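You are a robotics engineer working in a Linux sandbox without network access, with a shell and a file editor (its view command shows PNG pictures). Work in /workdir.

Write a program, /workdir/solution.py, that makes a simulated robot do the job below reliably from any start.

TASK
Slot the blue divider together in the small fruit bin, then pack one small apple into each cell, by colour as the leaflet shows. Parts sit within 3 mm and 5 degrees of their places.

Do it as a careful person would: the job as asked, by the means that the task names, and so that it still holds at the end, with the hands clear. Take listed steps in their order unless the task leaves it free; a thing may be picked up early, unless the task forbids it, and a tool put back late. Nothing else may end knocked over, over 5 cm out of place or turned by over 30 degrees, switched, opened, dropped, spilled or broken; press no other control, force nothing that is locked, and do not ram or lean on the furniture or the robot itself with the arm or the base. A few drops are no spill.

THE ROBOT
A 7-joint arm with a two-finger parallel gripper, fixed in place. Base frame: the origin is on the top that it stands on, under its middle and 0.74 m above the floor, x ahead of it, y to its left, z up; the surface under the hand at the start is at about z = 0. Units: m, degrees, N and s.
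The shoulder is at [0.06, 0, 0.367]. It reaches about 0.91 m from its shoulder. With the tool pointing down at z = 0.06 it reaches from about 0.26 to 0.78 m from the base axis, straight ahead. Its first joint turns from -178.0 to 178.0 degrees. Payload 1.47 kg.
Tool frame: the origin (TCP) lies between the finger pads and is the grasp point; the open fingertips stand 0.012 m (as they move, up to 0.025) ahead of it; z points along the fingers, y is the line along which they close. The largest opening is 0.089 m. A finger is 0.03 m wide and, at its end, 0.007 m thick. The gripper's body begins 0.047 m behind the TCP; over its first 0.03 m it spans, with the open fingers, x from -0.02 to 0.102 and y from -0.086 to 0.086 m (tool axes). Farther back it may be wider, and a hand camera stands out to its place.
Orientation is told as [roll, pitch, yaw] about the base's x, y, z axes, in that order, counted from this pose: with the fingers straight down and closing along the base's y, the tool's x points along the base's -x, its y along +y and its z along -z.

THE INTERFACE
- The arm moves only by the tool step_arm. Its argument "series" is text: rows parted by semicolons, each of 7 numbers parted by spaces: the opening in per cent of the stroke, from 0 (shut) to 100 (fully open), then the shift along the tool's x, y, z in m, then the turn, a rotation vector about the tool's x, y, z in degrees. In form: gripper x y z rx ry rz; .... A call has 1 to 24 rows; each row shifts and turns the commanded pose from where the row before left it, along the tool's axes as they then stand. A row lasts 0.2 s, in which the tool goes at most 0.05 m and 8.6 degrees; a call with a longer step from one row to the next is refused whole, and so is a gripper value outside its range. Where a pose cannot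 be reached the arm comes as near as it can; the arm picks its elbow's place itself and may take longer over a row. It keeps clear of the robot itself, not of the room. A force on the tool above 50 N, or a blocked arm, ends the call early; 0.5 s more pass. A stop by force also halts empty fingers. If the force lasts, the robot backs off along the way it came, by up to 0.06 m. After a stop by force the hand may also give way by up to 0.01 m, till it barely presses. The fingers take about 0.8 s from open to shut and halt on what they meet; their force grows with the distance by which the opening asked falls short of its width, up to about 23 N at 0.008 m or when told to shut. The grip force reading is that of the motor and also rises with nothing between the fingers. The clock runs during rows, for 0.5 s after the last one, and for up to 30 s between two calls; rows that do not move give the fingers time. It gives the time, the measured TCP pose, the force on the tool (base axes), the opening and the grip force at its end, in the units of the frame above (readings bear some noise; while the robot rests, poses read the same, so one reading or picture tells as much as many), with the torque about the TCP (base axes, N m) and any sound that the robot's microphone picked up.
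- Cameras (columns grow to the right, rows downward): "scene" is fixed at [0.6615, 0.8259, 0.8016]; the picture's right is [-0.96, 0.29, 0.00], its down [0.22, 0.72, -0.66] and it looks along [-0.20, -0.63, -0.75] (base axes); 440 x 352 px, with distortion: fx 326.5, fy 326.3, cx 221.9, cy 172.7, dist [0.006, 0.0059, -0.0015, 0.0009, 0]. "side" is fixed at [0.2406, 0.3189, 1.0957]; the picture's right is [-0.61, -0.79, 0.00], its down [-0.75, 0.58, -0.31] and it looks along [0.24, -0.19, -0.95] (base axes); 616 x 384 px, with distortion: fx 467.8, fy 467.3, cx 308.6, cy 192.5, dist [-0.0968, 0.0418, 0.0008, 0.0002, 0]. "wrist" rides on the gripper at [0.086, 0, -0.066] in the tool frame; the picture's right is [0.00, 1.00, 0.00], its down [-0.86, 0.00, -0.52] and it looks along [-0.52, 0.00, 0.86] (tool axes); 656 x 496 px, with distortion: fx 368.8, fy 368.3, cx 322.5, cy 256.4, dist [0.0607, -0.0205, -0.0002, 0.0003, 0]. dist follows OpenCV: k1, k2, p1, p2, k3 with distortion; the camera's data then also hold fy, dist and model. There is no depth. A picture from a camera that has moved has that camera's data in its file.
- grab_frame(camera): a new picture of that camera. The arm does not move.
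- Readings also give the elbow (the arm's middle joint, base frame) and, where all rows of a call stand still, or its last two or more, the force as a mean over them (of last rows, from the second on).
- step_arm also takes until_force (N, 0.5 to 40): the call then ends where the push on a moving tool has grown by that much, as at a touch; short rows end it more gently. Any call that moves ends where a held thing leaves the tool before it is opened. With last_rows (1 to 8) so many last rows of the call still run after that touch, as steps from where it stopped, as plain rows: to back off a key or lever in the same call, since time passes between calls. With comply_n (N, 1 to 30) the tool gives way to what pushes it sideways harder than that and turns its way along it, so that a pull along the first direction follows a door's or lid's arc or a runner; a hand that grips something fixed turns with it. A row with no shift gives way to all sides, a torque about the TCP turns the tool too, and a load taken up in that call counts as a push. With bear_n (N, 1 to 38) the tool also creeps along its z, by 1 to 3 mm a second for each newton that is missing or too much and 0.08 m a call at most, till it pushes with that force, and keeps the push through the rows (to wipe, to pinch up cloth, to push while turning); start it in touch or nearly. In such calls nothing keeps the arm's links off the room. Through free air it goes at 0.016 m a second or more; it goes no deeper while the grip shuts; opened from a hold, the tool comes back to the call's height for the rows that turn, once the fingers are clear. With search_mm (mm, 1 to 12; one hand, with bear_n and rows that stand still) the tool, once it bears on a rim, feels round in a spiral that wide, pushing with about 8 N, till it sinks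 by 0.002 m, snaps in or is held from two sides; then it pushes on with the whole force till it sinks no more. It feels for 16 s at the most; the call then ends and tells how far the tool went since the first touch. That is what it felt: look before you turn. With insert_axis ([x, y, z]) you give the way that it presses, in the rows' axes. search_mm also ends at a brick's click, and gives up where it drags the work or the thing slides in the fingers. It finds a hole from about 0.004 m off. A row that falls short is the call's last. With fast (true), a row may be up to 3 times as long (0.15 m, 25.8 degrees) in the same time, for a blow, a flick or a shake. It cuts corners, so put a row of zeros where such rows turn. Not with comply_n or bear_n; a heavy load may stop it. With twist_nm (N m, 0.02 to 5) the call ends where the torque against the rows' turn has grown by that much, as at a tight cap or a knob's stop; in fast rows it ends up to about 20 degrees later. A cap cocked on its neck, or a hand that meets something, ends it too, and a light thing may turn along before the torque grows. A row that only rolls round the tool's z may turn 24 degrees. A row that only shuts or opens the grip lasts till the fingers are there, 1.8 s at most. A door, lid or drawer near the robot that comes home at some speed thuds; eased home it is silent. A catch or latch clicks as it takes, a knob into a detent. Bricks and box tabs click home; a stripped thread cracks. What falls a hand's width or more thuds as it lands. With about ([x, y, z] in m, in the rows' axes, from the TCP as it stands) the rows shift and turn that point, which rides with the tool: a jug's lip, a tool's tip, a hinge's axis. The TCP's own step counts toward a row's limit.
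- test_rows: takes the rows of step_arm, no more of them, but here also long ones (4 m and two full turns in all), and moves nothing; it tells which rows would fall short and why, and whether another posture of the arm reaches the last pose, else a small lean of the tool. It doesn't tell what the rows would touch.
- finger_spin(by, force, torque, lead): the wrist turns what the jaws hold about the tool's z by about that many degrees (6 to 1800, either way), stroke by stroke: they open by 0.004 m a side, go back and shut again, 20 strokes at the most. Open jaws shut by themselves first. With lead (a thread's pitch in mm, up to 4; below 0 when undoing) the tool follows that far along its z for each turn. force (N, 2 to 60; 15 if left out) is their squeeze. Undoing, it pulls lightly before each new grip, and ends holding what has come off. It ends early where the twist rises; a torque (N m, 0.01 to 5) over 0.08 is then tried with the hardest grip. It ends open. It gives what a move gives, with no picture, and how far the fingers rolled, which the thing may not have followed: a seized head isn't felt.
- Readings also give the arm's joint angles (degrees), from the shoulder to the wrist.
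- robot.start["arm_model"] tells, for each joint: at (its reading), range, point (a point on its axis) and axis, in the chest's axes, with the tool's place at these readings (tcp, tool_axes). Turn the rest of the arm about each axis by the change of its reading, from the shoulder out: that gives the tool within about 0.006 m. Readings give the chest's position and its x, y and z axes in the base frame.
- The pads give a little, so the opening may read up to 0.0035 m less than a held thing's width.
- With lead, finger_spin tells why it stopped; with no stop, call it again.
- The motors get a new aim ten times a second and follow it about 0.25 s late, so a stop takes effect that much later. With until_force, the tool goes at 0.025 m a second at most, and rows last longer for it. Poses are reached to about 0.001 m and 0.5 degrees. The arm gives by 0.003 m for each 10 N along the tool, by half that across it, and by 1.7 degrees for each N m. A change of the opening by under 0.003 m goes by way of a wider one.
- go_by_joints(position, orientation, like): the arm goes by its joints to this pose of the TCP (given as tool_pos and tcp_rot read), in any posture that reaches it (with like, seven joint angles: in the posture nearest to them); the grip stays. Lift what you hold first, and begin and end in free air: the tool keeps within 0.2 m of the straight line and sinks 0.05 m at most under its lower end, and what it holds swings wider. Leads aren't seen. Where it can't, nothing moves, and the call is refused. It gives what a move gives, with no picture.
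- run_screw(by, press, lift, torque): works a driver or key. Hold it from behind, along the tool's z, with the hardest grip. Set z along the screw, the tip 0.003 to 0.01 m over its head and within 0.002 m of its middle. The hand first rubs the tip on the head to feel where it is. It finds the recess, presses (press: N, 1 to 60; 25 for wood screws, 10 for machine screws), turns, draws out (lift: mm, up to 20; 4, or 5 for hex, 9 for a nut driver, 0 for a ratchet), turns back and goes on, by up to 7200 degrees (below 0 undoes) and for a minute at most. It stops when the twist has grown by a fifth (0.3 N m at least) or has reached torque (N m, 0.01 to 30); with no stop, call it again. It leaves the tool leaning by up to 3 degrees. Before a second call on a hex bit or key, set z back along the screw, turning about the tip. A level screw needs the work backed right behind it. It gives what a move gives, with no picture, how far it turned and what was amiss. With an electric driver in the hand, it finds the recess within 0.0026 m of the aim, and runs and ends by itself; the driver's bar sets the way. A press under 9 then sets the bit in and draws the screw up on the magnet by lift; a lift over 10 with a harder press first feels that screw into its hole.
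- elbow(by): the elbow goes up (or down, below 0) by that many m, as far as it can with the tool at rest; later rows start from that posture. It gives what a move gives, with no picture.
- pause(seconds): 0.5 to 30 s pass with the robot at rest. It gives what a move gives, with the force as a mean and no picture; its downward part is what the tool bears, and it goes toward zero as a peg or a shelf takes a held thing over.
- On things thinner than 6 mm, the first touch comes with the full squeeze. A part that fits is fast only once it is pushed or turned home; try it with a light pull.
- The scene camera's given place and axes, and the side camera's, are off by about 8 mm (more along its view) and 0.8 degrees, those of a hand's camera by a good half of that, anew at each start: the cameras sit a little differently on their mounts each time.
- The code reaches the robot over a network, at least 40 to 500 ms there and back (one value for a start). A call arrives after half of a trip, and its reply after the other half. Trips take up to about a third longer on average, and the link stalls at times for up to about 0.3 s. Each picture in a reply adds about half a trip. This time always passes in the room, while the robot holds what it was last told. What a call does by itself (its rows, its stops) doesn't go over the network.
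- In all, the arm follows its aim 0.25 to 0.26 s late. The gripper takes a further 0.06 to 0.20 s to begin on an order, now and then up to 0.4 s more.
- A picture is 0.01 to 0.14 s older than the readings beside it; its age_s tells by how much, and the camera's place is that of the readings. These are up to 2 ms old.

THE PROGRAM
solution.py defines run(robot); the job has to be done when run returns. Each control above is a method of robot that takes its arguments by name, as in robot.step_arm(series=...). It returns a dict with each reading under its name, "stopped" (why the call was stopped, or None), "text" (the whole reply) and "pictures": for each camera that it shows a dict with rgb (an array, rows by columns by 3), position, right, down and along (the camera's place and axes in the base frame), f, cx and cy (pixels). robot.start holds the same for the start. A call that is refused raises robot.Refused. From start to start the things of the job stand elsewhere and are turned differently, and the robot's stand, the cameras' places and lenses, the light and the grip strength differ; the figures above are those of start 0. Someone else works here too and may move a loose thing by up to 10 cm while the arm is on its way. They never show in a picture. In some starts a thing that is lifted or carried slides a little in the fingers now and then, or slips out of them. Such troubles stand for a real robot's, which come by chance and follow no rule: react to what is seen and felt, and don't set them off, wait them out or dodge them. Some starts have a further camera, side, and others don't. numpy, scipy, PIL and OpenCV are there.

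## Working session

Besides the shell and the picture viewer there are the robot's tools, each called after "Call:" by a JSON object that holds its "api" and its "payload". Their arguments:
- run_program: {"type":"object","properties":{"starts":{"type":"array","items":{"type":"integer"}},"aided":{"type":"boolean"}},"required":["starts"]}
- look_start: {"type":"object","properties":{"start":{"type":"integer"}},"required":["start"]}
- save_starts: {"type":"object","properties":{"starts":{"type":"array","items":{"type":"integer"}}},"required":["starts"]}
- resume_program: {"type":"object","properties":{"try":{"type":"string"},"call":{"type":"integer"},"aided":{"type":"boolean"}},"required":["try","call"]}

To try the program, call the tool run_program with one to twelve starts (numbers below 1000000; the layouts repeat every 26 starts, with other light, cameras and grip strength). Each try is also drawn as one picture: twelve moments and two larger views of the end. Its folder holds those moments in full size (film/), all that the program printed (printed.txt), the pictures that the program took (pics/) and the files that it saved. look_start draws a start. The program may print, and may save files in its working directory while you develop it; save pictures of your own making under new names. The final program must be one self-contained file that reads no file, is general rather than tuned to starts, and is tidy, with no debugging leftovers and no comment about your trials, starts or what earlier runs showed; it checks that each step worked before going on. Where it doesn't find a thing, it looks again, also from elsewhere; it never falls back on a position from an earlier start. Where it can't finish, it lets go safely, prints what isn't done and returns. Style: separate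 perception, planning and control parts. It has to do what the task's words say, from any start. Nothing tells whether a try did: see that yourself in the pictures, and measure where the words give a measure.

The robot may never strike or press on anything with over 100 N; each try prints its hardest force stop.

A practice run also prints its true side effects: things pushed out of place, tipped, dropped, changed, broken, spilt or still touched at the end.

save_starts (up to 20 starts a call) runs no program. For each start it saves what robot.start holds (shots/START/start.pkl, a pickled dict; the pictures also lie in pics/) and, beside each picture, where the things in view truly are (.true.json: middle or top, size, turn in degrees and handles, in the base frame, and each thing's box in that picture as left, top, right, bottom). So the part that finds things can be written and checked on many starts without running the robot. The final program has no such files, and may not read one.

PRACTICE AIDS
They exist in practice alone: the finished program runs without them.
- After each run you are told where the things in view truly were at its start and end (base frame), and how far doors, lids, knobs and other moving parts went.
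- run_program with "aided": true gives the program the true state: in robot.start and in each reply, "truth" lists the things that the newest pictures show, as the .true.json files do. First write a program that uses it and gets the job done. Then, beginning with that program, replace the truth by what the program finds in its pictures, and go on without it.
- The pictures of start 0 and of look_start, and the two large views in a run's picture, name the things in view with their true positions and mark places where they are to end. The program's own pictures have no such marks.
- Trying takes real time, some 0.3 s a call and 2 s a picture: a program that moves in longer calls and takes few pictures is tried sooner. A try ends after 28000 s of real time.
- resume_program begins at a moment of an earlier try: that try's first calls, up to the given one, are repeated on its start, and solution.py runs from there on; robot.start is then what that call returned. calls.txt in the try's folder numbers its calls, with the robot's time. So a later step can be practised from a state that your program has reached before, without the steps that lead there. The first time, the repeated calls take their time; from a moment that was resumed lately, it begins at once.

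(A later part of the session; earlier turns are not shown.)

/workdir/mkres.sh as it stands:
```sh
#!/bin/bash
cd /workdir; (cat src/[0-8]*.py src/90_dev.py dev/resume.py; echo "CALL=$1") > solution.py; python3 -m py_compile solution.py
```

```bash
cd /workdir && sed -n 291,560p src/20_plan.py
```

```text
        return self.clearance([Pose(*pair) for pair in zip(places, axes)], OPEN, travelling=True).min() > MARGIN

    def cheapest(self, purpose, options, opening, load=None, travelling=False, margin=MARGIN, floor=LOW_THINGS):
        """Of (cost, poses, result) options, the result of the cheapest whose poses are all clear."""
        options = sorted(options, key=lambda option: option[0])
        for first in range(0, len(options), 60):
            batch = options[first:first + 60]
            gaps = self.clearance([pose for _, poses, _ in batch for pose in poses], opening, load, travelling, floor)
            parts = np.split(gaps, np.cumsum([len(poses) for _, poses, _ in batch])[:-1])
            for part, (_, _, result) in zip(parts, batch):
                if part.min() >= margin:
                    return result
        raise OutOfReach("no way to %s was found" % purpose)

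    @staticmethod
    def can(plan, *arguments):
        try:
            plan(*arguments)
        except OutOfReach:
            return False
        return True

    def view_pose(self, target, distance, near, facing=UP, lean_cost=0.03, turn_cost=0.012, opening=OPEN, load=None):
        """A pose, like near if it can be, whose camera sees the target squarely, clear of the fingers."""
        sight = np.array([-np.sin(np.radians(22)), 0.0, np.cos(np.radians(22))])
        leans = [np.zeros(3)] + [size * turn("z", way)[:, 0] for size in (11, 22, 33) for way in range(0, 360, 30)]
        wrists = np.append(np.arange(-150, 151, 30), to_polar(near)[3])
        options = []
        for wrist, lean in itertools.product(wrists, leans):
            yaw = 180 + azimuth(target) - wrist
            R = tool_axes(yaw, turn("z", yaw) @ lean)
            pose = Pose(target - R @ (CAMERA_PLACE + distance * sight), R)
            slant = np.degrees(np.arccos(np.clip(-facing @ R @ sight, -1, 1)))
            line = target + np.linspace(0.03, 0.15, 9)[:, None] * (R @ -sight)
            hidden = max(0.0, APPLE_RADIUS - box_distance(line, PLATE).min()) / 0.005
            cost = (slant / 12) ** 2 + hidden + lean_cost * np.linalg.norm(lean) + turn_cost * abs(wrist - wrists[-1])
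            options.append((cost, [pose], pose))
        return self.cheapest("look at it", options, opening, load, True, 2 * MARGIN)

    def past_plate(self, points, margin, bends):
        """The first of the bends with which a thing's way up keeps its points off the plate; or None."""
        return next((bend for bend in bends
                     if box_distance(points + polyline(way_up(bend))[:, None], PLATE).min() > margin), None)

    def retry_cost(self, pose):
        """What speaks against a grasp that is like some that were tried before."""
        return 3 * sum(level_distance(pose.p, other.p) < 0.02 and np.trace(pose.R.T @ other.R) > 2.92 for other in self.tried)

    def slide_past_plate(self, strip):
        """The shift along itself that a strip needs before it can go up past the plate."""
        slides = [by * side * strip.pose.R[:, 0] + min(by, 0.005) * UP for by in np.arange(0, 0.13, 0.005) for side in SIDES]
        bend = self.past_plate(strip.pose.apply(strip_face(strip.kind)), 0.006, slides)
        if bend is None:
            raise OutOfReach("the strip is under the plate")
        return bend

    def strip_grasp(self, strip, target):
        """How to take a strip from the rack so that it can be put at the target.

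        To reach far, the tool leans along the strip or grips a long one off its middle. It leans
        across the strip only where that is not enough.
        """
        bend, options = self.slide_past_plate(strip), []
        hinge = strip.pose.apply([0, 0, STRIP_HEIGHT / 2]) - STRIP_GRIP_DEPTH * UP
        offsets = (0, -0.03, 0.03, -0.06, 0.06) if strip.kind == "long" else (0,)
        for offset, along in itertools.product(offsets, range(-36, 37, 6)):
            in_hand = strip_hold(offset, along)
            if not self.can(self.strip_placing, in_hand, strip.kind, target):
                continue
            for half_turn, across in itertools.product((0, 180), range(-40, 41, 2)):
                leaning = upright(*hinge, strip.pose.heading + half_turn) @ rolled(across)
                pose = leaning @ upright(0, 0, STRIP_GRIP_DEPTH - STRIP_HEIGHT / 2, 0) @ in_hand.inverse()
                if across * (pose.R[:2, 1] @ (hinge[:2] - SHOULDER)) < 0:
                    continue
                grasp = Grasp(pose, in_hand, STRIP_OPENING, bend)
                cost = 4 * abs(across) + abs(along) + 500 * abs(offset) + 0.02 * abs(wrist_turn(pose))
                options.append((cost + self.retry_cost(pose), grasp.poses, grasp))
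        return self.cheapest("take the strip", options, STRIP_OPENING, floor=RACK_FLOOR + STRIP_HEIGHT)

    def scoop_grasp(self, strip, target, clutter):
        """How to take a stray strip by its top edge.

        One finger goes under that edge, and rolls the strip up about the other edge as it closes.
        """
        roll, bend, options = roll_of(strip.pose), self.slide_past_plate(strip), []
        for offset in (0, -0.02, 0.02, -0.06, 0.06) if strip.kind == "long" else (0,):
            in_hand = strip_hold(offset)
            if not self.can(self.strip_placing, in_hand, strip.kind, target):
                continue
            for half_turn, rise in itertools.product((0, 180), range(0, 46, 5)):
                pose = strip.pose @ rolled(-rise, -STRIP_HEIGHT / 2) @ upright(0, 0, 0, half_turn) @ in_hand.inverse()
                grasp = Grasp(pose, in_hand, 0.016 + 2 * STRIP_HEIGHT * np.sin(np.radians(rise)), bend)
                if roll - rise < 56:
                    room = hand_room([pose, grasp.near], grasp.opening, clutter)
                    cost = 0.1 * rise + 100 * abs(offset) + 0.01 * abs(wrist_turn(pose)) - 1000 * min(room, 0.008)
                    options += [(cost + self.retry_cost(pose), grasp.poses, grasp)] * bool(room > 0.002)
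        return self.cheapest("take the strip by its top edge", options, APPLE_OPENING, floor=0.02)

    def edge_grasp(self, strip, clutter):
        """How to take a stray strip from above, between its two long edges."""
        level, bend, options = strip.pose @ rolled(-roll_of(strip.pose)), self.slide_past_plate(strip), []
        corners = strip.pose.apply(strip_corners(strip.kind))
        offsets = np.linspace(-1, 1, 13) * (STRIP_LENGTH[strip.kind] / 2 - 0.02)
        for offset, half_turn, across, along in itertools.product(offsets, (0, 180), range(-30, 31, 5), (0, -20, 20)):
            hand = level @ upright(offset, 0, 0, half_turn) @ Pose(np.zeros(3), turn("x", across) @ TOOL_DOWN)
            _, wide, deep = hand.local(corners).max(0)
            opening = 2 * wide + 0.009
            tip = hand @ upright(0, 0, deep - STRIP_THICKNESS, 0) @ Pose(np.zeros(3), turn("y", along))
            clear = tip @ upright(0, 0, -fingertip(opening) - 0.015 * abs(np.sin(np.radians(along))), 0)
            pose = clear @ upright(0, 0, 0.008, 0)
            grasp = Grasp(pose, pose.inverse() @ strip.pose, opening, bend)
            below = hand_room([clear], opening, clutter)
            if below > 0:
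                beside = hand_room([clear @ upright(0, 0, -0.01, 0), grasp.near], opening, clutter)
                cost = (0.1 * abs(across) + 0.3 * abs(along) + 40 * abs(offset) + 0.01 * abs(wrist_turn(pose))
                        - 3000 * min(below, 0.003) - 1500 * min(beside, 0.007))
                options += [(cost + 2 * self.retry_cost(pose), grasp.poses, grasp)] * bool(beside > 0.002 and self.retry_cost(pose) < 4)
        return self.cheapest("take the strip by its edges", options, CELL_OPENING, floor=0.02)

    def corner_placing(self, strip, in_hand, bin_pose, target, clutter):
        """The tool's pose that lays the held stray strip over a corner of the bin, ready to be scooped up."""
        options, roll = [], roll_of(strip.pose)
        corners = strip_corners(strip.kind)
        for chord in corner_chords(bin_pose):
            held, flat = (chord.shifted(-rolled(by).apply(corners)[:, 2].min() * UP) @ rolled(by) for by in (roll, 90))
            pose = held @ in_hand.inverse()
            room = box_distance(flat.local(clutter[clutter[:, 2] > chord.p[2] + 0.001]), (corners.min(0), corners.max(0)))
            if self.can(self.scoop_grasp, Strip(strip.kind, flat), target, clutter):
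                cost = 0.01 * abs(wrist_turn(pose)) - 300 * room.min(initial=0.02)
                options.append((cost, [pose, pose.shifted(0.11 * UP)], pose))
        return self.cheapest("lay the strip down", options, CELL_OPENING, in_hand.apply(strip_face(strip.kind)))

    def strip_placing(self, in_hand, kind, *targets):
        """The tool's pose that puts the held strip at one of the targets, either way round."""
        poses = [target @ upright(0, 0, 0, half_turn) @ in_hand.inverse() for target in targets for half_turn in (0, 180)]
        options = [(abs(wrist_turn(pose)), [pose, pose.shifted(0.11 * UP)], pose) for pose in poses]
        return self.cheapest("set the strip down", options, STRIP_OPENING, in_hand.apply(strip_corners(kind)))

    def pressing(self, edge):
        """The tool's pose with the shut fingertips on a frame's origin, across its x."""
        options = []
        for quarter_turn, lean in itertools.product((90, -90), range(-30, 31, 10)):
            R = edge.R @ turn("y", lean) @ turn("z", quarter_turn) @ TOOL_DOWN
            pose = Pose(edge.p - fingertip(0) * R[:, 2] + 0.007 * abs(np.sin(np.radians(lean))) * UP, R)
            options.append((abs(lean) + 0.02 * abs(wrist_turn(pose)), [pose, pose.shifted(0.05 * UP)], pose))
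        return self.cheapest("press on it", options, 0.0, floor=0.02)

    def apple_grasp(self, apple, others, fixtures, bin_pose, cell):
        """How to take an apple so that it can be set into the cell.

        The fingers close across the apple's narrow side and between its neighbours if they can.
        """
        neighbours = np.array([other.middle for other in others] + [[9, 9, 9]])
        fixtures = fixtures[np.linalg.norm(fixtures - apple.middle, axis=1) < 0.07]
        holds = [(lean, 0) for lean in range(-35, 36, 5)] + [(lean, -0.008) for lean in (-10, -15, -20)]
        options = []
        for lean, offset in holds:
            in_hand = apple_hold(lean, offset)
            if not self.can(self.apple_placing, in_hand, bin_pose, cell):
                continue
            for yaw in range(0, 360, 10):
                pose = upright(*apple.middle, yaw) @ in_hand.inverse()
                back = unit(1e-6 - pose.R[:, 2] * [1, 1, 0])
                bend = self.past_plate(apple.middle, APPLE_RADIUS + 0.003, np.arange(0, 0.041, 0.004)[:, None] * (back + UP))
                if bend is None:
                    continue
                grasp = Grasp(pose, in_hand, APPLE_OPENING, bend)
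                ways = (([grasp.near.p - pose.p], APPLE_OPENING), (grasp.lift[:2], 2 * APPLE_RADIUS))
                gap = min(box_distance(pose.local(neighbours - polyline(way)[:, None]), box).min()
                          for way, opening in ways for box in finger_boxes(opening)) - APPLE_RADIUS
                if len(fixtures):
                    gap = min(gap, hand_room([pose, grasp.near], APPLE_OPENING, fixtures))
                cost = (0.25 * abs(lean) + 400 * abs(offset) + 100 * bend[2] + 1000 * max(0, 0.008 - gap)
                        + 300 * np.ptp(apple.outline @ pose.R[:2, 1]) + 0.012 * abs(wrist_turn(pose)))
                options.append((cost + self.retry_cost(pose), grasp.poses, grasp))
        return self.cheapest("take the apple", options, APPLE_OPENING)

    def cell_grasp(self, apple, bin_pose, source, cell):
        """How to take an apple that lies in the source cell, so that it can be set into the cell.

        The fingers come down between it and the walls, and draw it to their middle as they close.
        """
        place, options = bin_pose.local(apple.middle), []
        for lean in range(-15, 16, 5):
            if not self.can(self.apple_placing, apple_hold(lean), bin_pose, cell):
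                continue
            for yaw, share in itertools.product(range(0, 360, 10), (0, 0.4, 0.7, 1)):
                local = upright(*(place + share * (cell_middle(source) - place)), yaw) @ apple_hold(lean).inverse()
                offset, aside, _ = local.local(place)
                spare = finger_room(local, CELL_OPENING, source)
                needed = np.abs(apple.outline @ (bin_pose @ local).R[:2, 1]).max() + abs(aside) - CELL_OPENING / 2
                wider = np.clip((spare + needed) / 2, None, spare - 0.001)
                if wider > -0.002 and abs(offset) < 0.009:
                    pose = bin_pose @ local
                    grasp = Grasp(pose, apple_hold(lean, offset), CELL_OPENING + 2 * wider)
                    cost = 1000 * (needed - spare) + 200 * abs(offset) + 0.2 * abs(lean) + 0.005 * abs(wrist_turn(pose))
                    options.append((cost + self.retry_cost(pose), grasp.poses, grasp))
        return self.cheapest("take the apple again", options, APPLE_OPENING)

    def apple_placing(self, in_hand, bin_pose, cell):
        """The tool's pose that sets the held apple into the cell, and how wide the fingers may open there."""
        options = []
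        for yaw in range(0, 360, 5):
            local = upright(*cell_middle(cell), yaw) @ in_hand.inverse()
            spare = finger_room(local, CELL_OPENING, cell)
            if spare > -0.001:
                pose = bin_pose @ local
                options.append((0.01 * abs(wrist_turn(pose)) - 1000 * spare, [pose, pose.shifted(0.11 * UP)],
                                (pose, CELL_OPENING + 2 * spare)))
        return self.cheapest("put the apple in", options, CELL_OPENING)


def strip_relief(push, torque, kind, over_ribs):
    """A small move, in a strip's own axes, that frees it of what it meets on its way down; or None.

    The push and the torque act on its middle. An end may meet the bin's rim, or lower down the
    ribs of its groove, whose bevels then push it the right way.
    """
    resting_end = -np.sign(torque[1]) * (abs(torque[1]) > 0.15)
    if abs(push[0]) > 2.6:
        return upright(0.001 * np.sign(push[0]), 0, 0, 0)
    if not resting_end:
        return None
    if over_ribs:
        return upright(-0.0015 * resting_end, 0, 0, 0)
    if abs(torque[2]) < 0.05:
        raise Setback("an end of the strip stands beside its groove")
    aside = 0.001 * np.sign(torque[2])
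    return upright(0, resting_end * aside / 2, 0, np.degrees(aside / STRIP_LENGTH[kind]))


def roomier_place(strip, clutter):
    """A shift that takes a lying strip's middle farther from what stands round it."""
    level = strip.pose @ rolled(-roll_of(strip.pose))
    points = level.local(clutter)
    standing = points[points[:, 2] > 0.005] * [1, 1, 0]
    half = np.array([STRIP_LENGTH[strip.kind] / 2 - 0.003, STRIP_HEIGHT / 2 - 0.003, 1])
    shifts = [by for by in grid([-0.06, 0, 0.06], np.linspace(-0.03, 0.03, 7), [0])
              if by.any() and box_distance(standing - np.linspace(by / 2, by, 4)[:, None], (-half, half)).min(initial=1) > 0]
    if not shifts:
        raise OutOfReach("the strip is hemmed in")
    return level.R @ max(shifts, key=lambda by: np.linalg.norm(standing - by, axis=1).min(initial=1))


def is_perched(apple):
    return apple.middle[2] > BIN_FLOOR + APPLE_MIDDLE + 0.015


def next_apple_move(plan, cells, packed, off_middle):
    """The cell that an apple is to come from (None: from outside) and its cell; None if all is done."""
    free = [cell for cell in cells if cell not in packed]
    for cell, apple in packed.items():
        homes = [home for home in free if plan[home] == apple.colour]
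        if is_perched(apple) and free:
            return cell, (homes + free)[0]
        if apple.colour != plan[cell] and homes:
            return cell, homes[0]
        if cell in off_middle:
            return cell, cell
    if free:
        return None, free[0]
    if any(apple.colour != plan[cell] for cell, apple in packed.items()):
        raise Unfinished("apples of the wrong colour fill each other's cells")
    return None
```

```bash
cd /workdir && sed -n 1,330p src/40_job.py
```

```text
# ======================================================================================
# The job
# ======================================================================================

TRIES = 5
CENTRED = 0.0015              # how far from its cell's middle an apple may be left

# What the hand holds: its pose in the tool, points of its shape, the least opening that it leaves
# and how it was taken.
Load = namedtuple("Load", "in_hand points least_width grasp")


class Scout:
    """Finds the things with the cameras, and keeps track of where they are."""

    def __init__(self, robot, arm, planner):
        self.arm, self.planner = arm, planner
        self.first_pictures = {name: picture for name, picture in robot.start["pictures"].items() if name != "wrist"}
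        self.mounts = {}
        self.load = None
        self.bin = self.bin_view = self.strip_left_at = None
        self.racked, self.rack_slots, self.filled_slots = [], [], []
        self.sightings = []

    # ---- looking ---------------------------------------------------------------------

    def travel(self, goal):
        opening = round(self.arm.width, 3) if self.load else self.arm.opening
        self.arm.follow(self.planner.route(self.arm.aim, goal, opening, self.load and self.load.points))

    def look(self, camera="wrist"):
        return View(self.arm.picture(camera), self.mounts.get(camera))

    def look_at(self, target, distance, near=None, **wishes):
        if self.load:
            wishes.update(opening=self.arm.width, load=self.load.points)
        else:
            self.arm.opening = OPEN
        goal = self.planner.view_pose(target, distance, near or self.arm.aim, **wishes)
        self.travel(goal)
        if not self.load:
            self.straighten_elbow(goal)
        return self.look()

    def straighten_elbow(self, here):
        """Swings the elbow upright if it has strayed: here, or in the open air if there is no room here."""
        posture = self.planner.posture(here)
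        stray = np.abs(posture - self.arm.joints).max()
        note("  joints", self.arm.joints - posture)
        if stray > 20 and self.planner.can_swing(self.arm.joints, posture):
            self.arm.take_posture(here, posture)
        elif stray > 60:
            note("!! POSTURE")
            ready = ready_pose(here)
            self.travel(ready)
            self.arm.take_posture(ready, self.planner.posture(ready))
            self.travel(here)

    def wide_views(self, last_place):
        """Ever more views in which to search for a thing."""
        if last_place is None:
            yield from (View(picture, self.mounts.get(name)) for name, picture in self.first_pictures.items())
        else:
            yield self.look_at(last_place, 0.45)
        yield from (self.look(name) for name in self.first_pictures)
        for radius, slant, azimuths in ((0.40, 0, (0, 45, 90, -45, -90)), (0.70, 0.7, (-75, -45, -15, 15, 45, 75))):
            for around in azimuths:
                place = from_polar([around, radius, 0, 0, 0, 0]).p
                with contextlib.suppress(OutOfReach):
                    yield self.look_at(place, 0.48, facing=unit(UP - slant * turn("z", around)[:, 0]))

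    def locate(self, what, places, spot, measure):
        """What measure finds at one of the places, or else at one that spot sees in a wide view."""
        wide = (place for view in self.wide_views(places[0] if places else None) for place in spot(view)
                if in_work_area(getattr(place, "p", place)))
        for place in itertools.chain(places, wide):
            try:
                found = measure(place)
            except OutOfReach:
                continue
            if found is not None:
                return found
        raise Unfinished("%s was not found" % what)

    # ---- the first round ---------------------------------------------------------------

    def survey(self):
        """Finds the bin, reads the leaflet and calibrates the cameras."""
        ready = ready_pose(self.arm.pose)
        self.arm.move(self.arm.pose.at_height(ready.p[2]))
        self.arm.take_posture(ready, self.planner.posture(ready))
        self.bin = self.locate("the bin", [], self.bin_places, self.rough_bin)
        self.align_fixed_cameras()
        leaflet_view, (plan, order) = self.locate("the leaflet", [], self.leaflet_places, self.study_leaflet)
        self.bin, self.mounts["wrist"] = self.locate("the bin", [self.bin.p], self.bin_places, self.calibrate)
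        self.align_fixed_cameras()
        leaflet_view.set_mount(self.mounts["wrist"])
        self.planner.leaflet = spot_leaflet(leaflet_view, self.planner.leaflet.p, 0.025) or self.planner.leaflet
        self.planner.leaflet_margin = 0.002
        self.bin = turned_like(self.bin, self.planner.leaflet)
        note("bin", self.bin.p, self.bin.heading, self.mounts["wrist"], "leaflet", self.planner.leaflet.apply([0, 0.1025, 0]), "".join(c[0] for c in plan.values()), order)
        return plan, order

    def align_fixed_cameras(self):
        for name, picture in self.first_pictures.items():
            self.mounts[name] = align_on_bin(View(picture), self.bin)

    def bin_places(self, view):
        pose = spot_bin(view)
        return [] if pose is None else [pose.p]

    def rough_bin(self, place):
        return spot_bin(self.look_at(place + BIN_RIM * UP, 0.38))

    def calibrate(self, place):
        """The bin's pose and the hand camera's mount, from views round, beside and close over it."""
        side = np.sign(to_polar(self.arm.aim)[3]) or 1.0
        views, rough = [], None
        for wrist, distance, aside in ((90, 0.36, 0), (90, 0.33, 0.12), (90, 0.33, -0.12), (90, 0.2, 0),
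                                       (-90, 0.2, 0), (-90, 0.33, 0.12), (-90, 0.33, -0.12)):
            near = from_polar([azimuth(place), 0.4, 0.3, side * wrist, 0, 0])
            views.append(self.look_at(place + BIN_RIM * UP + aside * near.R[:, 1], distance, near,
                                      turn_cost=0.1, lean_cost=0.3 if distance < 0.25 else 0.03))
            rough = rough or spot_bin(views[0])
            if rough is None:
                return None
            place = rough.p
        return calibrate_on_bin(views, rough)

    def leaflet_places(self, view):
        pose = spot_leaflet(view, self.bin.p, 0.5)
        return [] if pose is None else [pose]

    def study_leaflet(self, rough):
        """A view of the leaflet from the front and what it says; the planner learns its place."""
        self.planner.leaflet, self.planner.leaflet_margin = rough, 0.04
        view = self.look_at(rough.apply(on_sheet([0.03, 0.14])), 0.38, facing=rough.R @ np.cross(*on_sheet(np.eye(2))))
        self.planner.leaflet, self.planner.leaflet_margin = spot_leaflet(view, rough.p, 0.15), 0.015
        reading = self.planner.leaflet and read_leaflet(view, self.planner.leaflet)
        return reading and (view, reading)

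    # ---- the things, as they are now -----------------------------------------------------

    def inspect_bin(self):
        def measure(place):
            view = self.look_at(place * [1, 1, 0] + BIN_RIM * UP, 0.31)
            pose = fit_bin(view, self.bin)
            if pose is None:
                rough = spot_bin(view)
                pose = rough and fit_bin(view, turned_like(rough, self.bin).at_height(self.bin.p[2]))
            return pose and (pose, view)

        before = self.bin
        self.bin, self.bin_view = self.locate("the bin", [self.bin.p], self.bin_places, measure)
        note("bin moved", before.local(self.bin.p) * 1000, round(self.bin.heading - before.heading, 2))

    def packed_apples(self):
        """The apples in the bin by their cells: from the last look at it, and closer ones where in doubt."""
        packed = self.apples_by_cell(self.bin_view)
        for cell in CELLS:
            if cell not in packed and not cell_is_empty(self.bin_view, self.bin, cell):
                note("closer look at", cell)
                packed = {**self.apples_by_cell(self.look_at(self.bin.apply(cell_middle(cell)), 0.22)), **packed}
        return packed

    def apples_by_cell(self, view):
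        apples = find_apples(view, self.bin.p[2] + BIN_FLOOR + APPLE_MIDDLE)
        return {tuple(np.clip(np.round(self.bin.local(apple.middle)[:2] / CELL_PITCH), -1, 1).astype(int).tolist()): apple
                for apple in sorted(apples, key=lambda apple: len(apple.outline)) if self.in_bin(apple.middle)}

    def packed_apple(self, apple):
        """A packed apple, measured from right above."""
        view = self.look_at(apple.middle, 0.2)
        return measure_apple(view, apple.colour, apple.middle) if bin_is_there(view, self.bin) else None

    def in_bin(self, points):
        return (np.abs(self.bin.local(points)[..., :2]) < BIN_OUTER).all(-1)

    def on_leaflet(self, view, point):
        return behind_leaflet(view, self.planner.leaflet, point)

    def strips_in_place(self):
        return self.racked + [Strip(slot.kind, self.bin @ slot.pose) for slot in self.filled_slots]

    def fixtures(self):
        """Points on the bin's walls, on the rack and on the strips that are in place."""
        parts = [strip.pose.apply(strip_face(strip.kind)) for strip in self.strips_in_place()]
        return np.vstack([self.bin.apply(bin_walls()), *parts, *[slot.apply(rack_slot()) for slot in self.rack_slots]])

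    def clutter(self):
        """Points on the fixtures and on the apples."""
        ball = APPLE_RADIUS * grid([-0.7, 0, 0.7], [-0.7, 0, 0.7], [0, 1.2])
        return np.vstack([self.fixtures(), *[apple.middle + ball for apple in self.sightings]])

    def racked_strips(self, view):
        """The strips that the view shows standing in the rack; they are remembered for later."""
        strips = [strip for strip in find_standing_strips(view, self.bin.p[2] + RACK_FLOOR) if not self.in_bin(strip.pose.p)]
        self.racked = [strip for strip in self.racked if not strip_is_gone(view, strip)]
        for strip in strips:
            self.forget_strip(strip)
            offsets = np.abs([strip.pose.local(slot.p) for slot in self.rack_slots] or np.zeros((0, 3)))
            if (offsets[:, 0] > 0.015).any():
                self.rack_slots = []
            if not self.rack_slots or offsets[:, 1].min() > 0.015:
                self.rack_slots.append(upright(*strip.pose.p, strip.pose.heading))
        self.racked += strips
        note("strips", [(s.kind, s.pose.p, round(float(s.pose.heading), 1), round(roll_of(s.pose))) for s in strips])
        return strips

    def forget_strip(self, strip):
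        self.racked = [other for other in self.racked if abs(strip.pose.local(other.pose.p)[1]) > 0.025]

    def stray_strip(self, kind, view, place):
        """The strip of the kind that has fallen near the place, if the view shows one; else None."""
        def outline(view, reach):
            self.loose_apples(view)
            self.racked_strips(view)
            return stray_outline(view, self.strips_in_place(), self.bin,
                                 lambda point: level_distance(point, place) < reach and not self.on_leaflet(view, point))

        first = outline(view, 0.25)
        if first is None:
            return None
        rough = stray_place(first)
        place, outlines = rough.p, []
        for slant in (0, -0.4, 0.4):
            outlines.append(outline(self.look_at(place, 0.34, facing=unit(UP + slant * rough.R[:, 1])), 0.15))
        outlines = [outline for outline in outlines if outline is not None]
        return fit_stray_strip(outlines, kind) if len(outlines) > 1 else None

    def find_strip(self, kind):
        """The next strip of the kind: one that fell or was laid down, or else the nearest in the rack."""
        def spot(view):
            def keep(points):
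                near = (np.linalg.norm(points - self.bin.p, axis=1) < 0.6) & in_work_area(points)
                return near & ~self.in_bin(points) & [not self.on_leaflet(view, point) for point in points]

            place = spot_colour(view, "blue", RACK_FLOOR + STRIP_HEIGHT / 2, keep)
            return [] if place is None else [place]

        def measure(place):
            for distance in (0.37, 0.44):
                view = self.look_at(place, distance)
                wanted = [strip for strip in self.racked_strips(view) if strip.kind == kind]
                if self.strip_left_at is not None or (not wanted and distance > 0.4):
                    stray = self.stray_strip(kind, view, place)
                    if stray:
                        return stray
                if wanted:
                    return min(wanted, key=lambda strip: np.linalg.norm(strip.pose.p[:2] - SHOULDER))
                place = ([spotted for spotted in spot(view) if level_distance(spotted, place) < 0.25] + [place])[0]
            return None

        places = [] if self.strip_left_at is None else [self.strip_left_at]
        if self.rack_slots:
            places += [np.mean([pose.p for pose in [strip.pose for strip in self.racked] or self.rack_slots], axis=0), self.bin.p]
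        return self.locate("a %s strip" % kind, places, spot, measure)

    def loose_apples(self, view):
        """The apples outside the bin in the view; they are remembered for later."""
        apples = [apple for apple in find_apples(view, self.bin.p[2] + TRAY_FLOOR + APPLE_MIDDLE)
                  if not self.in_bin(apple.middle) and not self.on_leaflet(view, apple.middle)]
        for apple in apples:
            self.forget_apple_at(apple.middle)
        self.sightings += apples
        return apples

    def forget_apple_at(self, place):
        self.sightings = [apple for apple in self.sightings if level_distance(apple.middle, place) > 0.04]

    def find_apple(self, colour):
        """An apple of the colour outside the bin, measured from right above, and its neighbours."""
        def nearest_first(apples):
            places = [apple.middle for apple in apples if apple.colour == colour]
            return sorted(places, key=lambda place: level_distance(place, self.bin.p))

        def measure(place):
            for _ in range(3):
                self.forget_apple_at(place)
                seen = self.loose_apples(self.look_at(place, 0.2))
                wanted = [apple for apple in seen if apple.colour == colour]
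                if not wanted:
                    return None
                apple = min(wanted, key=lambda apple: level_distance(apple.middle, place))
                if level_distance(apple.middle, place) < 0.025:
                    return apple, [other for other in self.sightings if other is not apple]
                place = apple.middle
            return None

        return self.locate("a %s apple" % colour, nearest_first(self.sightings),
                           lambda view: nearest_first(self.loose_apples(view)), measure)


class Job:
    """The steps of the job, each checked before the next."""

    def __init__(self, robot):
        self.arm = Arm(robot)
        self.planner = Planner(robot.start)
        self.scout = Scout(robot, self.arm, self.planner)
        self.centred = {}
        self.left = ["reading the leaflet", "the divider", "packing the apples"]

    def do(self):
        plan, order = self.scout.survey()
        self.left.pop(0)
        self.build_divider()
        self.left.pop(0)
        self.pack_apples(plan, order)
        self.left.pop(0)

    def attempt(self, step, *arguments):
        """Runs a step and gives its result; after a setback that is None, with the hand empty and clear."""
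        try:
            return step(*arguments)
        except Setback as setback:
            note("SETBACK", setback)
            self.let_go()
            return None

    # ---- holding things ----------------------------------------------------------------

    def approach(self, grasp):
        self.planner.tried.append(grasp.pose)
        self.arm.opening = grasp.opening
        self.scout.travel(grasp.high)
        self.arm.settle(grasp.near)

    def pick_up(self, thing, grasp, points, least_width):
        self.arm.grip(0)
```

```bash
cd /workdir && sed -n 331,650p src/40_job.py; cat src/90_dev.py; cat dev/drop.py dev/resume.py
```

```text
        if self.arm.width < least_width:
            self.arm.grip(grasp.opening)
            raise Setback("the fingers missed the %s" % thing)
        in_hand = grasp.in_hand.shifted(-grasp.pose.local(self.arm.pose.p) * [1, 0, 1])
        self.scout.load = Load(in_hand, in_hand.apply(points), least_width, grasp)
        note("gripped", thing, self.arm.width, in_hand.p * 1000, "polar", to_polar(grasp.pose))
        self.scout.look()  # DEV
        self.arm.follow(self.arm.path(*[(self.arm.aim.shifted(by), step) for by, step in zip(grasp.lift, (0.005, 0.005, 0.02))]))
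        self.scout.look()  # DEV

    def holding(self):
        return self.scout.load is not None and self.arm.width > self.scout.load.least_width

    def release(self, opening):
        self.arm.grip(opening)
        self.scout.load = None
        self.arm.follow(self.arm.path((self.arm.aim.shifted(0.04 * UP), 0.008), (self.arm.aim.shifted(0.1 * UP), 0.02)))

    def lift_clear(self):
        self.arm.send(self.arm.path((self.arm.pose.at_height(max(self.arm.pose.p[2], TRAVEL_HEIGHT)), 0.01)))

    def let_go(self):
        """Puts what is held back where it came from, or else down where it is, and lifts the hand clear."""
        self.lift_clear()
        if self.holding():
            grasp = self.scout.load.grasp
            with contextlib.suppress(Setback):
                self.scout.travel(grasp.pose.shifted(grasp.lift[-1]))
            origin = self.arm.aim.at_height(grasp.pose.p[2])
            self.arm.feel(4, (origin.shifted(0.02 * UP), 0.005), (origin.shifted(-0.005 * UP), 0.0015))
            self.arm.grip(self.arm.width + 0.01)
            self.lift_clear()
        self.scout.load = None

    def carry_to(self, placing):
        """Carries the load to over its place in the bin; gives the tool's pose for setting it there."""
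        for _ in range(3):
            goal = placing()
            self.scout.travel(goal.shifted(0.11 * UP))
            if not self.holding():
                raise Setback("it slipped out of the fingers")
            if bin_is_there(self.scout.look(), self.scout.bin):
                return goal
            note("BIN NOT THERE")
            before = self.scout.bin
            self.scout.inspect_bin()
            if level_distance(before.p, self.scout.bin.p) < 0.002:
                break
        goal = placing()
        self.scout.travel(goal.shifted(0.11 * UP))
        return goal

    def drag(self, spot, shift):
        """Presses the shut fingertips lightly on a thing's top and draws them along."""
        goal = self.planner.pressing(upright(*spot, bearing(shift) + 90))
        self.arm.opening = 0
        self.scout.travel(goal.at_height(TRAVEL_HEIGHT))
        self.arm.settle(goal.shifted(0.05 * UP))
        if self.arm.feel(2.5, (goal.shifted(0.008 * UP), 0.005), (goal.shifted(-0.012 * UP), 0.001)):
            note("!! DRAG", self.arm.error_from(goal) * [1e3, 1e3, 1e3, 1, 1, 1], shift)
            self.arm.send(self.arm.path((self.arm.aim.shifted(shift), 0.002)), bear_n=3)
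        self.lift_clear()

    # ---- the divider -------------------------------------------------------------------

    def build_divider(self):
        self.scout.inspect_bin()
        for slot in SLOTS:
            if not any(self.attempt(self.fill_slot, slot) for _ in range(2 * TRIES)):
                raise Unfinished("a %s strip could not be set into its grooves" % slot.kind)
            self.scout.filled_slots.append(slot)
            self.scout.strip_left_at = None

    def fill_slot(self, slot):
        """Takes the next step towards a strip in the slot; true once one stands all the way down in it."""
        if self.scout.strip_left_at is not None:
            self.scout.inspect_bin()
            if slot_is_filled(self.scout.bin_view, self.scout.bin, slot) and self.press_home(slot):
                return True
        strip = self.scout.find_strip(slot.kind)
        try:
            if not strip.stray:
                self.take_racked_strip(strip, slot)
            elif not self.take_stray_strip(strip, slot):
                self.lay_strip_on_corner(strip, slot)
                return False
            self.insert_strip(slot)
        finally:
            self.scout.strip_left_at = self.arm.pose.p * [1, 1, 0] + BIN_RIM / 2 * UP
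        self.scout.inspect_bin()
        return slot_is_filled(self.scout.bin_view, self.scout.bin, slot) and self.press_home(slot)

    def take_racked_strip(self, strip, slot):
        grasp = self.planner.strip_grasp(strip, self.scout.bin @ slot.pose)
        self.approach(grasp)
        if not strip_is_there(self.scout.look(), strip) and self.planner.retry_cost(grasp.pose) < 4:
            raise Setback("the strip is no longer in its place")
        self.pinch_strip(strip, grasp)
        self.scout.forget_strip(strip)

    def take_stray_strip(self, strip, slot):
        """Takes it by its top edge if the fingers can get at that; false if they cannot."""
        try:
            grasp = self.planner.scoop_grasp(strip, self.scout.bin @ slot.pose, self.scout.clutter())
        except OutOfReach:
            return False
        self.approach(grasp)
        self.scout.look()  # DEV
        self.pinch_strip(strip, grasp)
        self.renew_grip(strip.kind)
        return True

    def renew_grip(self, kind):
        """Stands the held strip on the bin's rim and grips it anew, level and at the full depth."""
        in_hand = self.scout.load.in_hand
        goal = self.carry_to(lambda: self.planner.strip_placing(
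            in_hand, kind, *[chord.shifted(STRIP_HEIGHT / 2 * UP) for chord in corner_chords(self.scout.bin)]))
        self.arm.settle(goal.shifted(0.04 * UP))
        self.arm.feel(3, (goal.shifted(0.02 * UP), 0.005), (goal.shifted(-0.006 * UP), 0.0015))
        note("on rim", self.arm.error_from(goal) * [1e3, 1e3, 1e3, 1, 1, 1])
        self.arm.grip(0.008)
        self.arm.settle(goal)
        self.arm.grip(0)
        self.arm.rise(0.06)

    def pinch_strip(self, strip, grasp):
        if self.arm.feel(4 if strip.stray else 6, (grasp.pose, 0.005)):
            raise Setback("the fingers met something beside the strip")
        self.pick_up("strip", grasp, strip_corners(strip.kind), 0.001)

    def lay_strip_on_corner(self, strip, slot):
        """Lifts a fallen strip by its long edges and lays it where a finger can get under it."""
        try:
            grasp = self.planner.edge_grasp(strip, self.scout.clutter())
        except OutOfReach:
            shift = roomier_place(strip, self.scout.clutter())
            return self.drag(strip.pose.p + 0.006 * unit(shift), shift)
        self.approach(grasp)
        if self.arm.feel(3, (grasp.pose.shifted(-0.012 * grasp.pose.R[:, 2]), 0.005), (grasp.pose, 0.001)):
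            note("touched", self.arm.error_from(grasp.pose) * [1e3, 1e3, 1e3, 1, 1, 1])
            if self.arm.error_from(grasp.pose)[2] < -0.010:
                raise Setback("the fingers met something beside the strip")
            self.arm.rise(0.001)
        self.scout.look()  # DEV
        self.pick_up("strip", grasp, strip_corners(strip.kind), 0.001)
        goal = self.carry_to(lambda: self.planner.corner_placing(
            strip, self.scout.load.in_hand, self.scout.bin, self.scout.bin @ slot.pose, self.scout.clutter()))
        self.arm.settle(goal.shifted(0.03 * UP))
        self.arm.feel(2.5, (goal.shifted(0.008 * UP), 0.004), (goal.shifted(-0.01 * UP), 0.001))
        note("laid", self.arm.error_from(goal) * [1e3, 1e3, 1e3, 1, 1, 1], self.arm.width)
        self.release(STRIP_HEIGHT + 0.01)

    def insert_strip(self, slot):
        in_hand = self.scout.load.in_hand
        for _ in range(3):
            goal = self.carry_to(lambda: self.planner.strip_placing(in_hand, slot.kind, self.scout.bin @ slot.pose))
            try:
                goal = self.thread_strip(goal, slot)
                break
            except Setback as setback:
                note("THREADING", setback)
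                if not self.holding():
                    raise
                self.arm.move(goal.shifted(0.11 * UP), 0.005)
                self.scout.inspect_bin()
        else:
            raise Setback("the strip did not enter its grooves")
        self.arm.feel(6, (goal.shifted(0.006 * UP), 0.004), (goal.shifted(-0.003 * UP), 0.002))
        note("inserted", self.arm.error_from(goal) * [1e3, 1e3, 1e3, 1, 1, 1])
        self.scout.look()  # DEV
        self.release(0.018)

    def thread_strip(self, goal, slot):
        """Feels the strip's ends past the rim and into their grooves; gives the goal as corrected."""
        home, height, step = self.scout.bin @ slot.pose, 0.064, 0.004
        self.arm.settle(goal.shifted(0.072 * UP))
        self.arm.probe(self.arm.aim, 8)
        free = self.arm.wrench
        for _ in range(24):
            if self.arm.probe(goal.shifted(height * UP), 8):
                raise Setback("the strip stands on something")
            push, torque = (self.arm.wrench - free) @ home.R
            torque = torque + np.cross(home.local(goal.p), push)
            relief = strip_relief(push, torque, slot.kind, height > 0.042)
            note("  thread", round(height * 1000), push.round(1), torque.round(2), (self.arm.error_from(goal) * [1e3, 1e3, 1e3, 1, 1, 1]).round(1), relief and "RELIEF %s %.2f" % (relief.p * 1000, relief.heading))
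            if relief is None:
                height -= step
                if height < 0.03:
                    return goal
            else:
                self.arm.probe(goal.shifted((height + step) * UP), 8)
                goal = home @ relief @ home.inverse() @ goal
                self.arm.probe(goal.shifted((height + step) * UP), 8)
        raise Setback("the strip's ends find no way in")

    def press_home(self, slot):
        """Presses the strip down with the shut fingers; true if it then stands on the bin's floor."""
        self.arm.opening = 0
        for places, allowed in (([0.0], 0.0015), ([-0.085, 0.085, 0.0], 0.003)):
            for along in places:
                goal = self.planner.pressing(self.scout.bin @ slot.pose @ upright(along, 0, STRIP_HEIGHT / 2, 0))
                self.scout.travel(goal.shifted(0.04 * UP))
                self.arm.feel(8, (goal.shifted(0.006 * UP), 0.005), (goal.shifted(-0.004 * UP), 0.0015))
                height = self.arm.pose.p[2] - goal.p[2]
                note("pressed", along, round(height * 1000, 1))
                self.arm.move(goal.shifted(0.05 * UP))
            if height < allowed:
                return True
        return False

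    # ---- the apples --------------------------------------------------------------------

    def pack_apples(self, plan, order):
        cells = sorted(CELLS, key=lambda cell: order.index(plan[cell]))
        moves = Counter()
        while True:
            packed = self.review_cells()
            off_middle = [cell for cell in packed if cell not in self.centred and moves[cell, cell] < TRIES]
            move = next_apple_move(plan, cells, packed, off_middle)
            if move is None:
                break
            moves[move] += 1
            if moves[move] > TRIES:
                raise Unfinished("a %s apple could not be set into its cell" % plan[move[1]])
            self.attempt(self.pack_apple, plan, packed, *move)
        if len(self.centred) < len(CELLS):
            raise Unfinished("an apple does not stay in the middle of its cell")

    def review_cells(self):
        """The apples in the bin by their cells; those not known to be centred are measured from close by."""
        self.scout.inspect_bin()
        packed = self.scout.packed_apples()
        note("packed", " ".join("%s%s%s" % (a.colour[0], c, np.round(1000 * (self.scout.bin.local(a.middle) - cell_middle(c))[:2], 1)) for c, a in packed.items()))
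        places = {cell: self.scout.bin.local(apple.middle) for cell, apple in packed.items()}
        self.centred = {cell: place for cell, place in self.centred.items()
                        if cell in places and level_distance(place, places[cell]) < CENTRED}
        for cell in [cell for cell in packed if cell not in self.centred]:
            packed[cell] = self.scout.packed_apple(packed[cell]) or packed[cell]
            note("close", cell, 1000 * (self.scout.bin.local(packed[cell].middle) - cell_middle(cell)), "apple-truth", _truth_offset(packed[cell].middle))
            if level_distance(self.scout.bin.local(packed[cell].middle), cell_middle(cell)) < CENTRED:
                self.centred[cell] = places[cell]
        return packed

    def pack_apple(self, plan, packed, source, cell):
        self.centred.pop(source, None)
        if source is None:
            self.take_loose_apple(plan[cell], cell)
        else:
            self.take_packed_apple(packed[source], source, cell)
        self.set_apple_down(cell)

    def take_loose_apple(self, colour, cell):
        apple = None
        for _ in range(3):
            before, (apple, others) = apple, self.scout.find_apple(colour)
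            grasp = self.planner.apple_grasp(apple, others, self.scout.fixtures(), self.scout.bin, cell)
            note("apple", colour, apple.middle)
            self.approach(grasp)
            if apple_is_there(self.scout.look(), apple) or (before and level_distance(before.middle, apple.middle) < 0.002):
                break
            note("APPLE NOT THERE")
            self.arm.move(grasp.high)
        else:
            raise Setback("the apple does not stay in its place")
        self.grasp_apple(grasp)
        self.scout.forget_apple_at(apple.middle)

    def take_packed_apple(self, apple, source, cell):
        """Takes an apple that is in the bin. One that leaves the fingers no room is rolled from the walls."""
        try:
            if is_perched(apple):
                grasp = self.planner.apple_grasp(apple, [], self.scout.fixtures(), self.scout.bin, cell)
            else:
                grasp = self.planner.cell_grasp(apple, self.scout.bin, source, cell)
            self.approach(grasp)
            self.grasp_apple(grasp)
        except Setback:
            inward = (self.scout.bin.apply(cell_middle(source)) - apple.middle) * [1, 1, 0]
            if self.scout.load is None and not is_perched(apple) and np.linalg.norm(inward) > 0.005:
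                self.lift_clear()
                self.drag(apple.middle - inward / 2 + 0.03 * UP, 2 * inward)
            raise

    def grasp_apple(self, grasp):
        if self.arm.feel(5, (grasp.pose, 0.005)) and self.arm.pose.p[2] - grasp.pose.p[2] > 0.005:
            raise Setback("the fingers met something beside the apple")
        self.pick_up("apple", grasp, grid(*[[-0.02, 0.02]] * 2, [-0.02, APPLE_RADIUS]), 0.04)

    def set_apple_down(self, cell):
        load = self.scout.load
        self.carry_to(lambda: self.planner.apple_placing(load.in_hand, self.scout.bin, cell)[0])
        goal, widest = self.planner.apple_placing(load.in_hand, self.scout.bin, cell)
        self.arm.settle(goal.shifted(0.056 * UP))
        self.arm.feel(2.5, (goal.shifted(0.006 * UP), 0.005), (goal.shifted(-0.008 * UP), 0.001))
        note("set down", cell, self.arm.error_from(goal) * [1e3, 1e3, 1e3, 1, 1, 1], self.arm.width, "widest", widest, "wrist", wrist_turn(goal))
        if self.arm.pose.p[2] - goal.p[2] > 0.010:
            raise Setback("the apple met something above the cell's floor")
        self.arm.settle(goal.at_height(self.arm.pose.p[2] + 0.0003))
        note("settled", self.arm.error_from(goal) * [1e3, 1e3, 1e3, 1, 1, 1])
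        self.release(max(min(self.arm.width + 0.008, widest - 0.002), self.arm.width + 0.003))


def run(robot):
    job = Job(robot)
    try:
        job.do()
    except Exception as reason:
        note(__import__("traceback").format_exc())
        print("Stopped, because %s. Not done: %s." % (reason, ", ".join(job.left)))
        job.let_go()
    else:
        print("The divider is in and the apples are packed.")




# ---- development hooks (not part of the final file) ----
np.set_printoptions(precision=4, suppress=True, linewidth=200)
_log = open("log.txt", "w")
_state = {"calls": 0, "t": 0}


def note(*a):
    print("[%d %.0fs]" % (_state["calls"], _state["t"]), *a, file=_log, flush=True)


def _truth_offset(p):
    d = [p - t["centre"] for t in _state.get("truth", []) if t["name"] == "small apple"]
    return 1000 * min(d, key=np.linalg.norm) if d else None


class _Spy:
    def __init__(self, robot):
        self._r = robot; self.start = robot.start; self.Refused = robot.Refused; self._last = robot.start

    def __getattr__(self, name):
        f = getattr(self._r, name)

        def call(**kw):
            r = f(**kw); _state["calls"] += 1
            if "tool_pos" in r:
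                self._last = r; _state["t"] = r["time"]
                if r["stopped"] and "as much as was asked" not in r["stopped"]: note("  STOP", r["stopped"][:150])
                extra = [l for l in r["text"].split("\n") if "sound" in l or "short" in l or "hear" in l]
                if extra: note("  TEXT", extra)
            if "truth" in r:
                _state["truth"] = r["truth"]; _state["all"] = r["truth"] + _state.get("all", [])[:200]
            if name == "grab_frame" and "truth" in r and self._last["gripper_width"] < 0.06:
                P = Pose(np.array(self._last["tool_pos"]), Rotation.from_euler("xyz", self._last["tcp_rot"], degrees=True).as_matrix() @ TOOL_DOWN)
                for t in r["truth"]:
                    if ("apple" in t["name"] or "divider" in t["name"]) and np.linalg.norm(P.local(t["centre"])) < 0.04:
                        note("  truth in hand", P.local(t["centre"]), "tilt", t["tilt"])
            return r
        return call


_run = run


def run(robot):
    import traceback
    try:
        _run(_Spy(robot))
    except Exception:
        note(traceback.format_exc()); print("CRASH", traceback.format_exc()[-600:])

# ---- dev harness: let go of the n-th load on purpose, to practise the recovery ----
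_plan = {}
_travel = Scout.travel
_pick = Job.pick_up


def _pick_up(self, thing, *a):
    _pick(self, thing, *a)
    _plan[thing] = _plan.get(thing, 0) + 1
    _plan["armed"] = (thing, _plan[thing]) in _plan["drops"] and _plan["drops"][thing, _plan[thing]]


def _drop_travel(self, goal):
    if self.load and _plan.get("armed"):
        share, _plan["armed"] = _plan["armed"], False
        poses = self.planner.route(self.arm.aim, goal, round(self.arm.width, 3), self.load.points)
        self.arm.follow(poses[:max(1, int(round(share * len(poses))))])
        note("!! DROP at", self.arm.pose.p, "share", share)
        self.arm.grip(self.arm.width + 0.012)
        self.arm.grip(0)
        raise Setback("the arm stopped: dropped on purpose")
    _travel(self, goal)


Scout.travel, Job.pick_up = _drop_travel, _pick_up
_run2 = run


def run(robot):
    rng = np.random.default_rng(int(abs(robot.start["pictures"]["scene"]["position"][0]) * 1e6) + SEED)
    _plan["drops"] = DROPS(rng)
    note("drops", _plan["drops"])
    _run2(robot)

# ---- dev harness: carry on from a state in which a strip has fallen ----
_build = Job.build_divider
_all_slots = list(SLOTS)


def _build_on(self):
    self.scout.inspect_bin()
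    done = [s for s in _all_slots if any("divider" in t["name"] and np.linalg.norm(t["centre"] - (self.scout.bin @ s.pose).p) < 0.004 for t in _state["truth"])]
    SLOTS[:] = [s for s in _all_slots if not any(s is d for d in done)][:1]
    self.scout.filled_slots = done
    self.scout.strip_left_at = _left_at[0]
    note("resume with", len(done), "done")
    _build(self)


def _fit_stray(outlines, kind, _f=fit_stray_strip):
    s = _f(outlines, kind)
    if s:
        t = min((t for t in _state["truth"] if kind in t["name"]), key=lambda t: np.linalg.norm(t["centre"] - s.pose.p))
        note("  stray truth", t["centre"], t["yaw"], t["tilt"], "err", 1000 * s.pose.local(t["centre"]), "roll", roll_of(s.pose))
    return s


fit_stray_strip = _fit_stray
Job.build_divider = _build_on
Job.pack_apples = lambda *a: None
_run3, _left_at = run, []


def run(robot):
    _state["calls"] = CALL
    robot.start["pictures"].setdefault("scene", robot.grab_frame(camera="scene")["pictures"]["scene"]); _state["calls"] += 1
    _left_at.append(np.array(robot.start["tool_pos"]) * [1, 1, 0] + BIN_RIM / 2 * UP)
    _run3(robot)


_find = Scout.find_strip


def _find_strip(self, kind):
    if not self.rack_slots and not _left_at[1:]:
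        _left_at.append(1)
        rack = [t for t in _state["all"] if t["name"] == "strip rack"]
        if rack:
            r = upright(*rack[0]["centre"][:2], 0.03, rack[0]["yaw"])
            self.rack_slots = [r @ upright(x, 0, 0, 90) for x in (-0.081, -0.027, 0.027, 0.081)]
            self.racked_strips(self.look_at(r.p, 0.42))
    return _find(self, kind)


Scout.find_strip = _find_strip
```

```bash
cd /workdir && ls runs | tail -12 && cat lg.sh dig.sh && ./mkres.sh 43 && grep -n "drops" runs/027*/log.txt
```

```text
022_start52063
022_start52074
023_start52055
024_start52055
025_start52054
026_start52059
027_start52057
027_start52061
027_start52063
027_start52067
027_start52074
027_start52077
#!/bin/bash
d=$(ls -d runs/${1:-}* | tail -1); echo $d; grep -v -E "joints|bin moved|strips \[|stray fit|  thread [0-9]+ .*None$" $d/log.txt | cut -c1-${3:-210} | head -${2:-50}
#!/bin/bash
for d in runs/$1*; do echo "== $d"; grep -E "SETBACK|STOP|TEXT|NOT THERE|Traceback|Error|SLID|LOST|!!" $d/log.txt | cut -c1-${2:-190}; done
runs/027_start52057/log.txt:1:[0 0s] drops {('strip', 4): 0.77, ('apple', 5): 0.8, ('apple', 9): 0.32}
runs/027_start52061/log.txt:1:[0 0s] drops {('strip', 4): 0.91, ('apple', 1): 0.96, ('apple', 4): 0.64}
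runs/027_start52063/log.txt:1:[0 0s] drops {('strip', 1): 1.0, ('apple', 1): 0.59, ('apple', 3): 0.43}
runs/027_start52067/log.txt:1:[0 0s] drops {('strip', 1): 0.84, ('apple', 5): 0.34, ('apple', 9): 0.83}
runs/027_start52074/log.txt:1:[0 0s] drops {('strip', 1): 0.6, ('apple', 1): 0.77, ('apple', 7): 0.85}
runs/027_start52077/log.txt:1:[0 0s] drops {('strip', 3): 0.44, ('apple', 6): 0.74, ('apple', 3): 0.67}
```

Call:
{"api": "resume_program", "payload": {"try": "027_start52063", "call": 43, "aided": true}}

```text
start 52063: the program ran to its end; ended at 512 s after 216 calls; force stops 0; side effects: none; picture: runs/028_start52063/film.png
truly, at the start (base frame, m): small fruit bin middle [0.357, 0.285, 0.028], turned 6.0 degrees; long divider strip middle [-0.042, 0.303, 0.03], turned 86.0 degrees; short divider strip middle [0.012, 0.3, 0.03], turned 86.0 degrees; long divider strip middle [0.066, 0.296, 0.03], turned 86.0 degrees; short divider strip middle [0.12, 0.293, 0.03], turned 86.0 degrees; small apple middle [0.591, 0.137, 0.03], turned -175.0 degrees; small apple middle [0.671, 0.145, 0.029], turned -108.0 degrees; small apple middle [0.75, 0.151, 0.029], turned -41.0 degrees; small apple middle [0.584, 0.217, 0.029], turned 26.0 degrees; small apple middle [0.664, 0.223, 0.03], turned 93.0 degrees; small apple middle [0.744, 0.229, 0.029], turned 160.0 degrees; small apple middle [0.578, 0.297, 0.03], turned -133.0 degrees; small apple middle [0.658, 0.305, 0.029], turned -66.0 degrees; small apple middle [0.737, 0.31, 0.03], turned 1.0 degrees; packing leaflet middle [0.361, 0.566, 0.133], turned -1.0 degrees; strip rack middle [0.039, 0.298, 0.012], turned -4.0 degrees
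truly, at the end (base frame, m): small fruit bin middle [0.357, 0.286, 0.028], turned 6.0 degrees; long divider strip middle [-0.042, 0.303, 0.03], turned 86.0 degrees; short divider strip middle [0.012, 0.3, 0.03], turned 86.0 degrees; long divider strip middle [0.367, 0.198, 0.007], turned 6.0 degrees; short divider strip middle [0.12, 0.292, 0.03], turned 86.0 degrees; small apple middle [0.591, 0.137, 0.03], turned -175.0 degrees; small apple middle [0.671, 0.145, 0.029], turned -108.0 degrees; small apple middle [0.75, 0.151, 0.029], turned -41.0 degrees; small apple middle [0.584, 0.217, 0.029], turned 26.0 degrees; small apple middle [0.664, 0.223, 0.03], turned 93.0 degrees; small apple middle [0.744, 0.229, 0.029], turned 160.0 degrees; small apple middle [0.578, 0.297, 0.03], turned -133.0 degrees; small apple middle [0.658, 0.305, 0.029], turned -66.0 degrees; small apple middle [0.737, 0.31, 0.03], turned 1.0 degrees; apple tray middle [0.664, 0.224, 0.007], turned 5.0 degrees; packing leaflet middle [0.361, 0.566, 0.133], turned -1.0 degrees
Stopped, because a long strip could not be set into its grooves. Not done: the divider, packing the apples.
```

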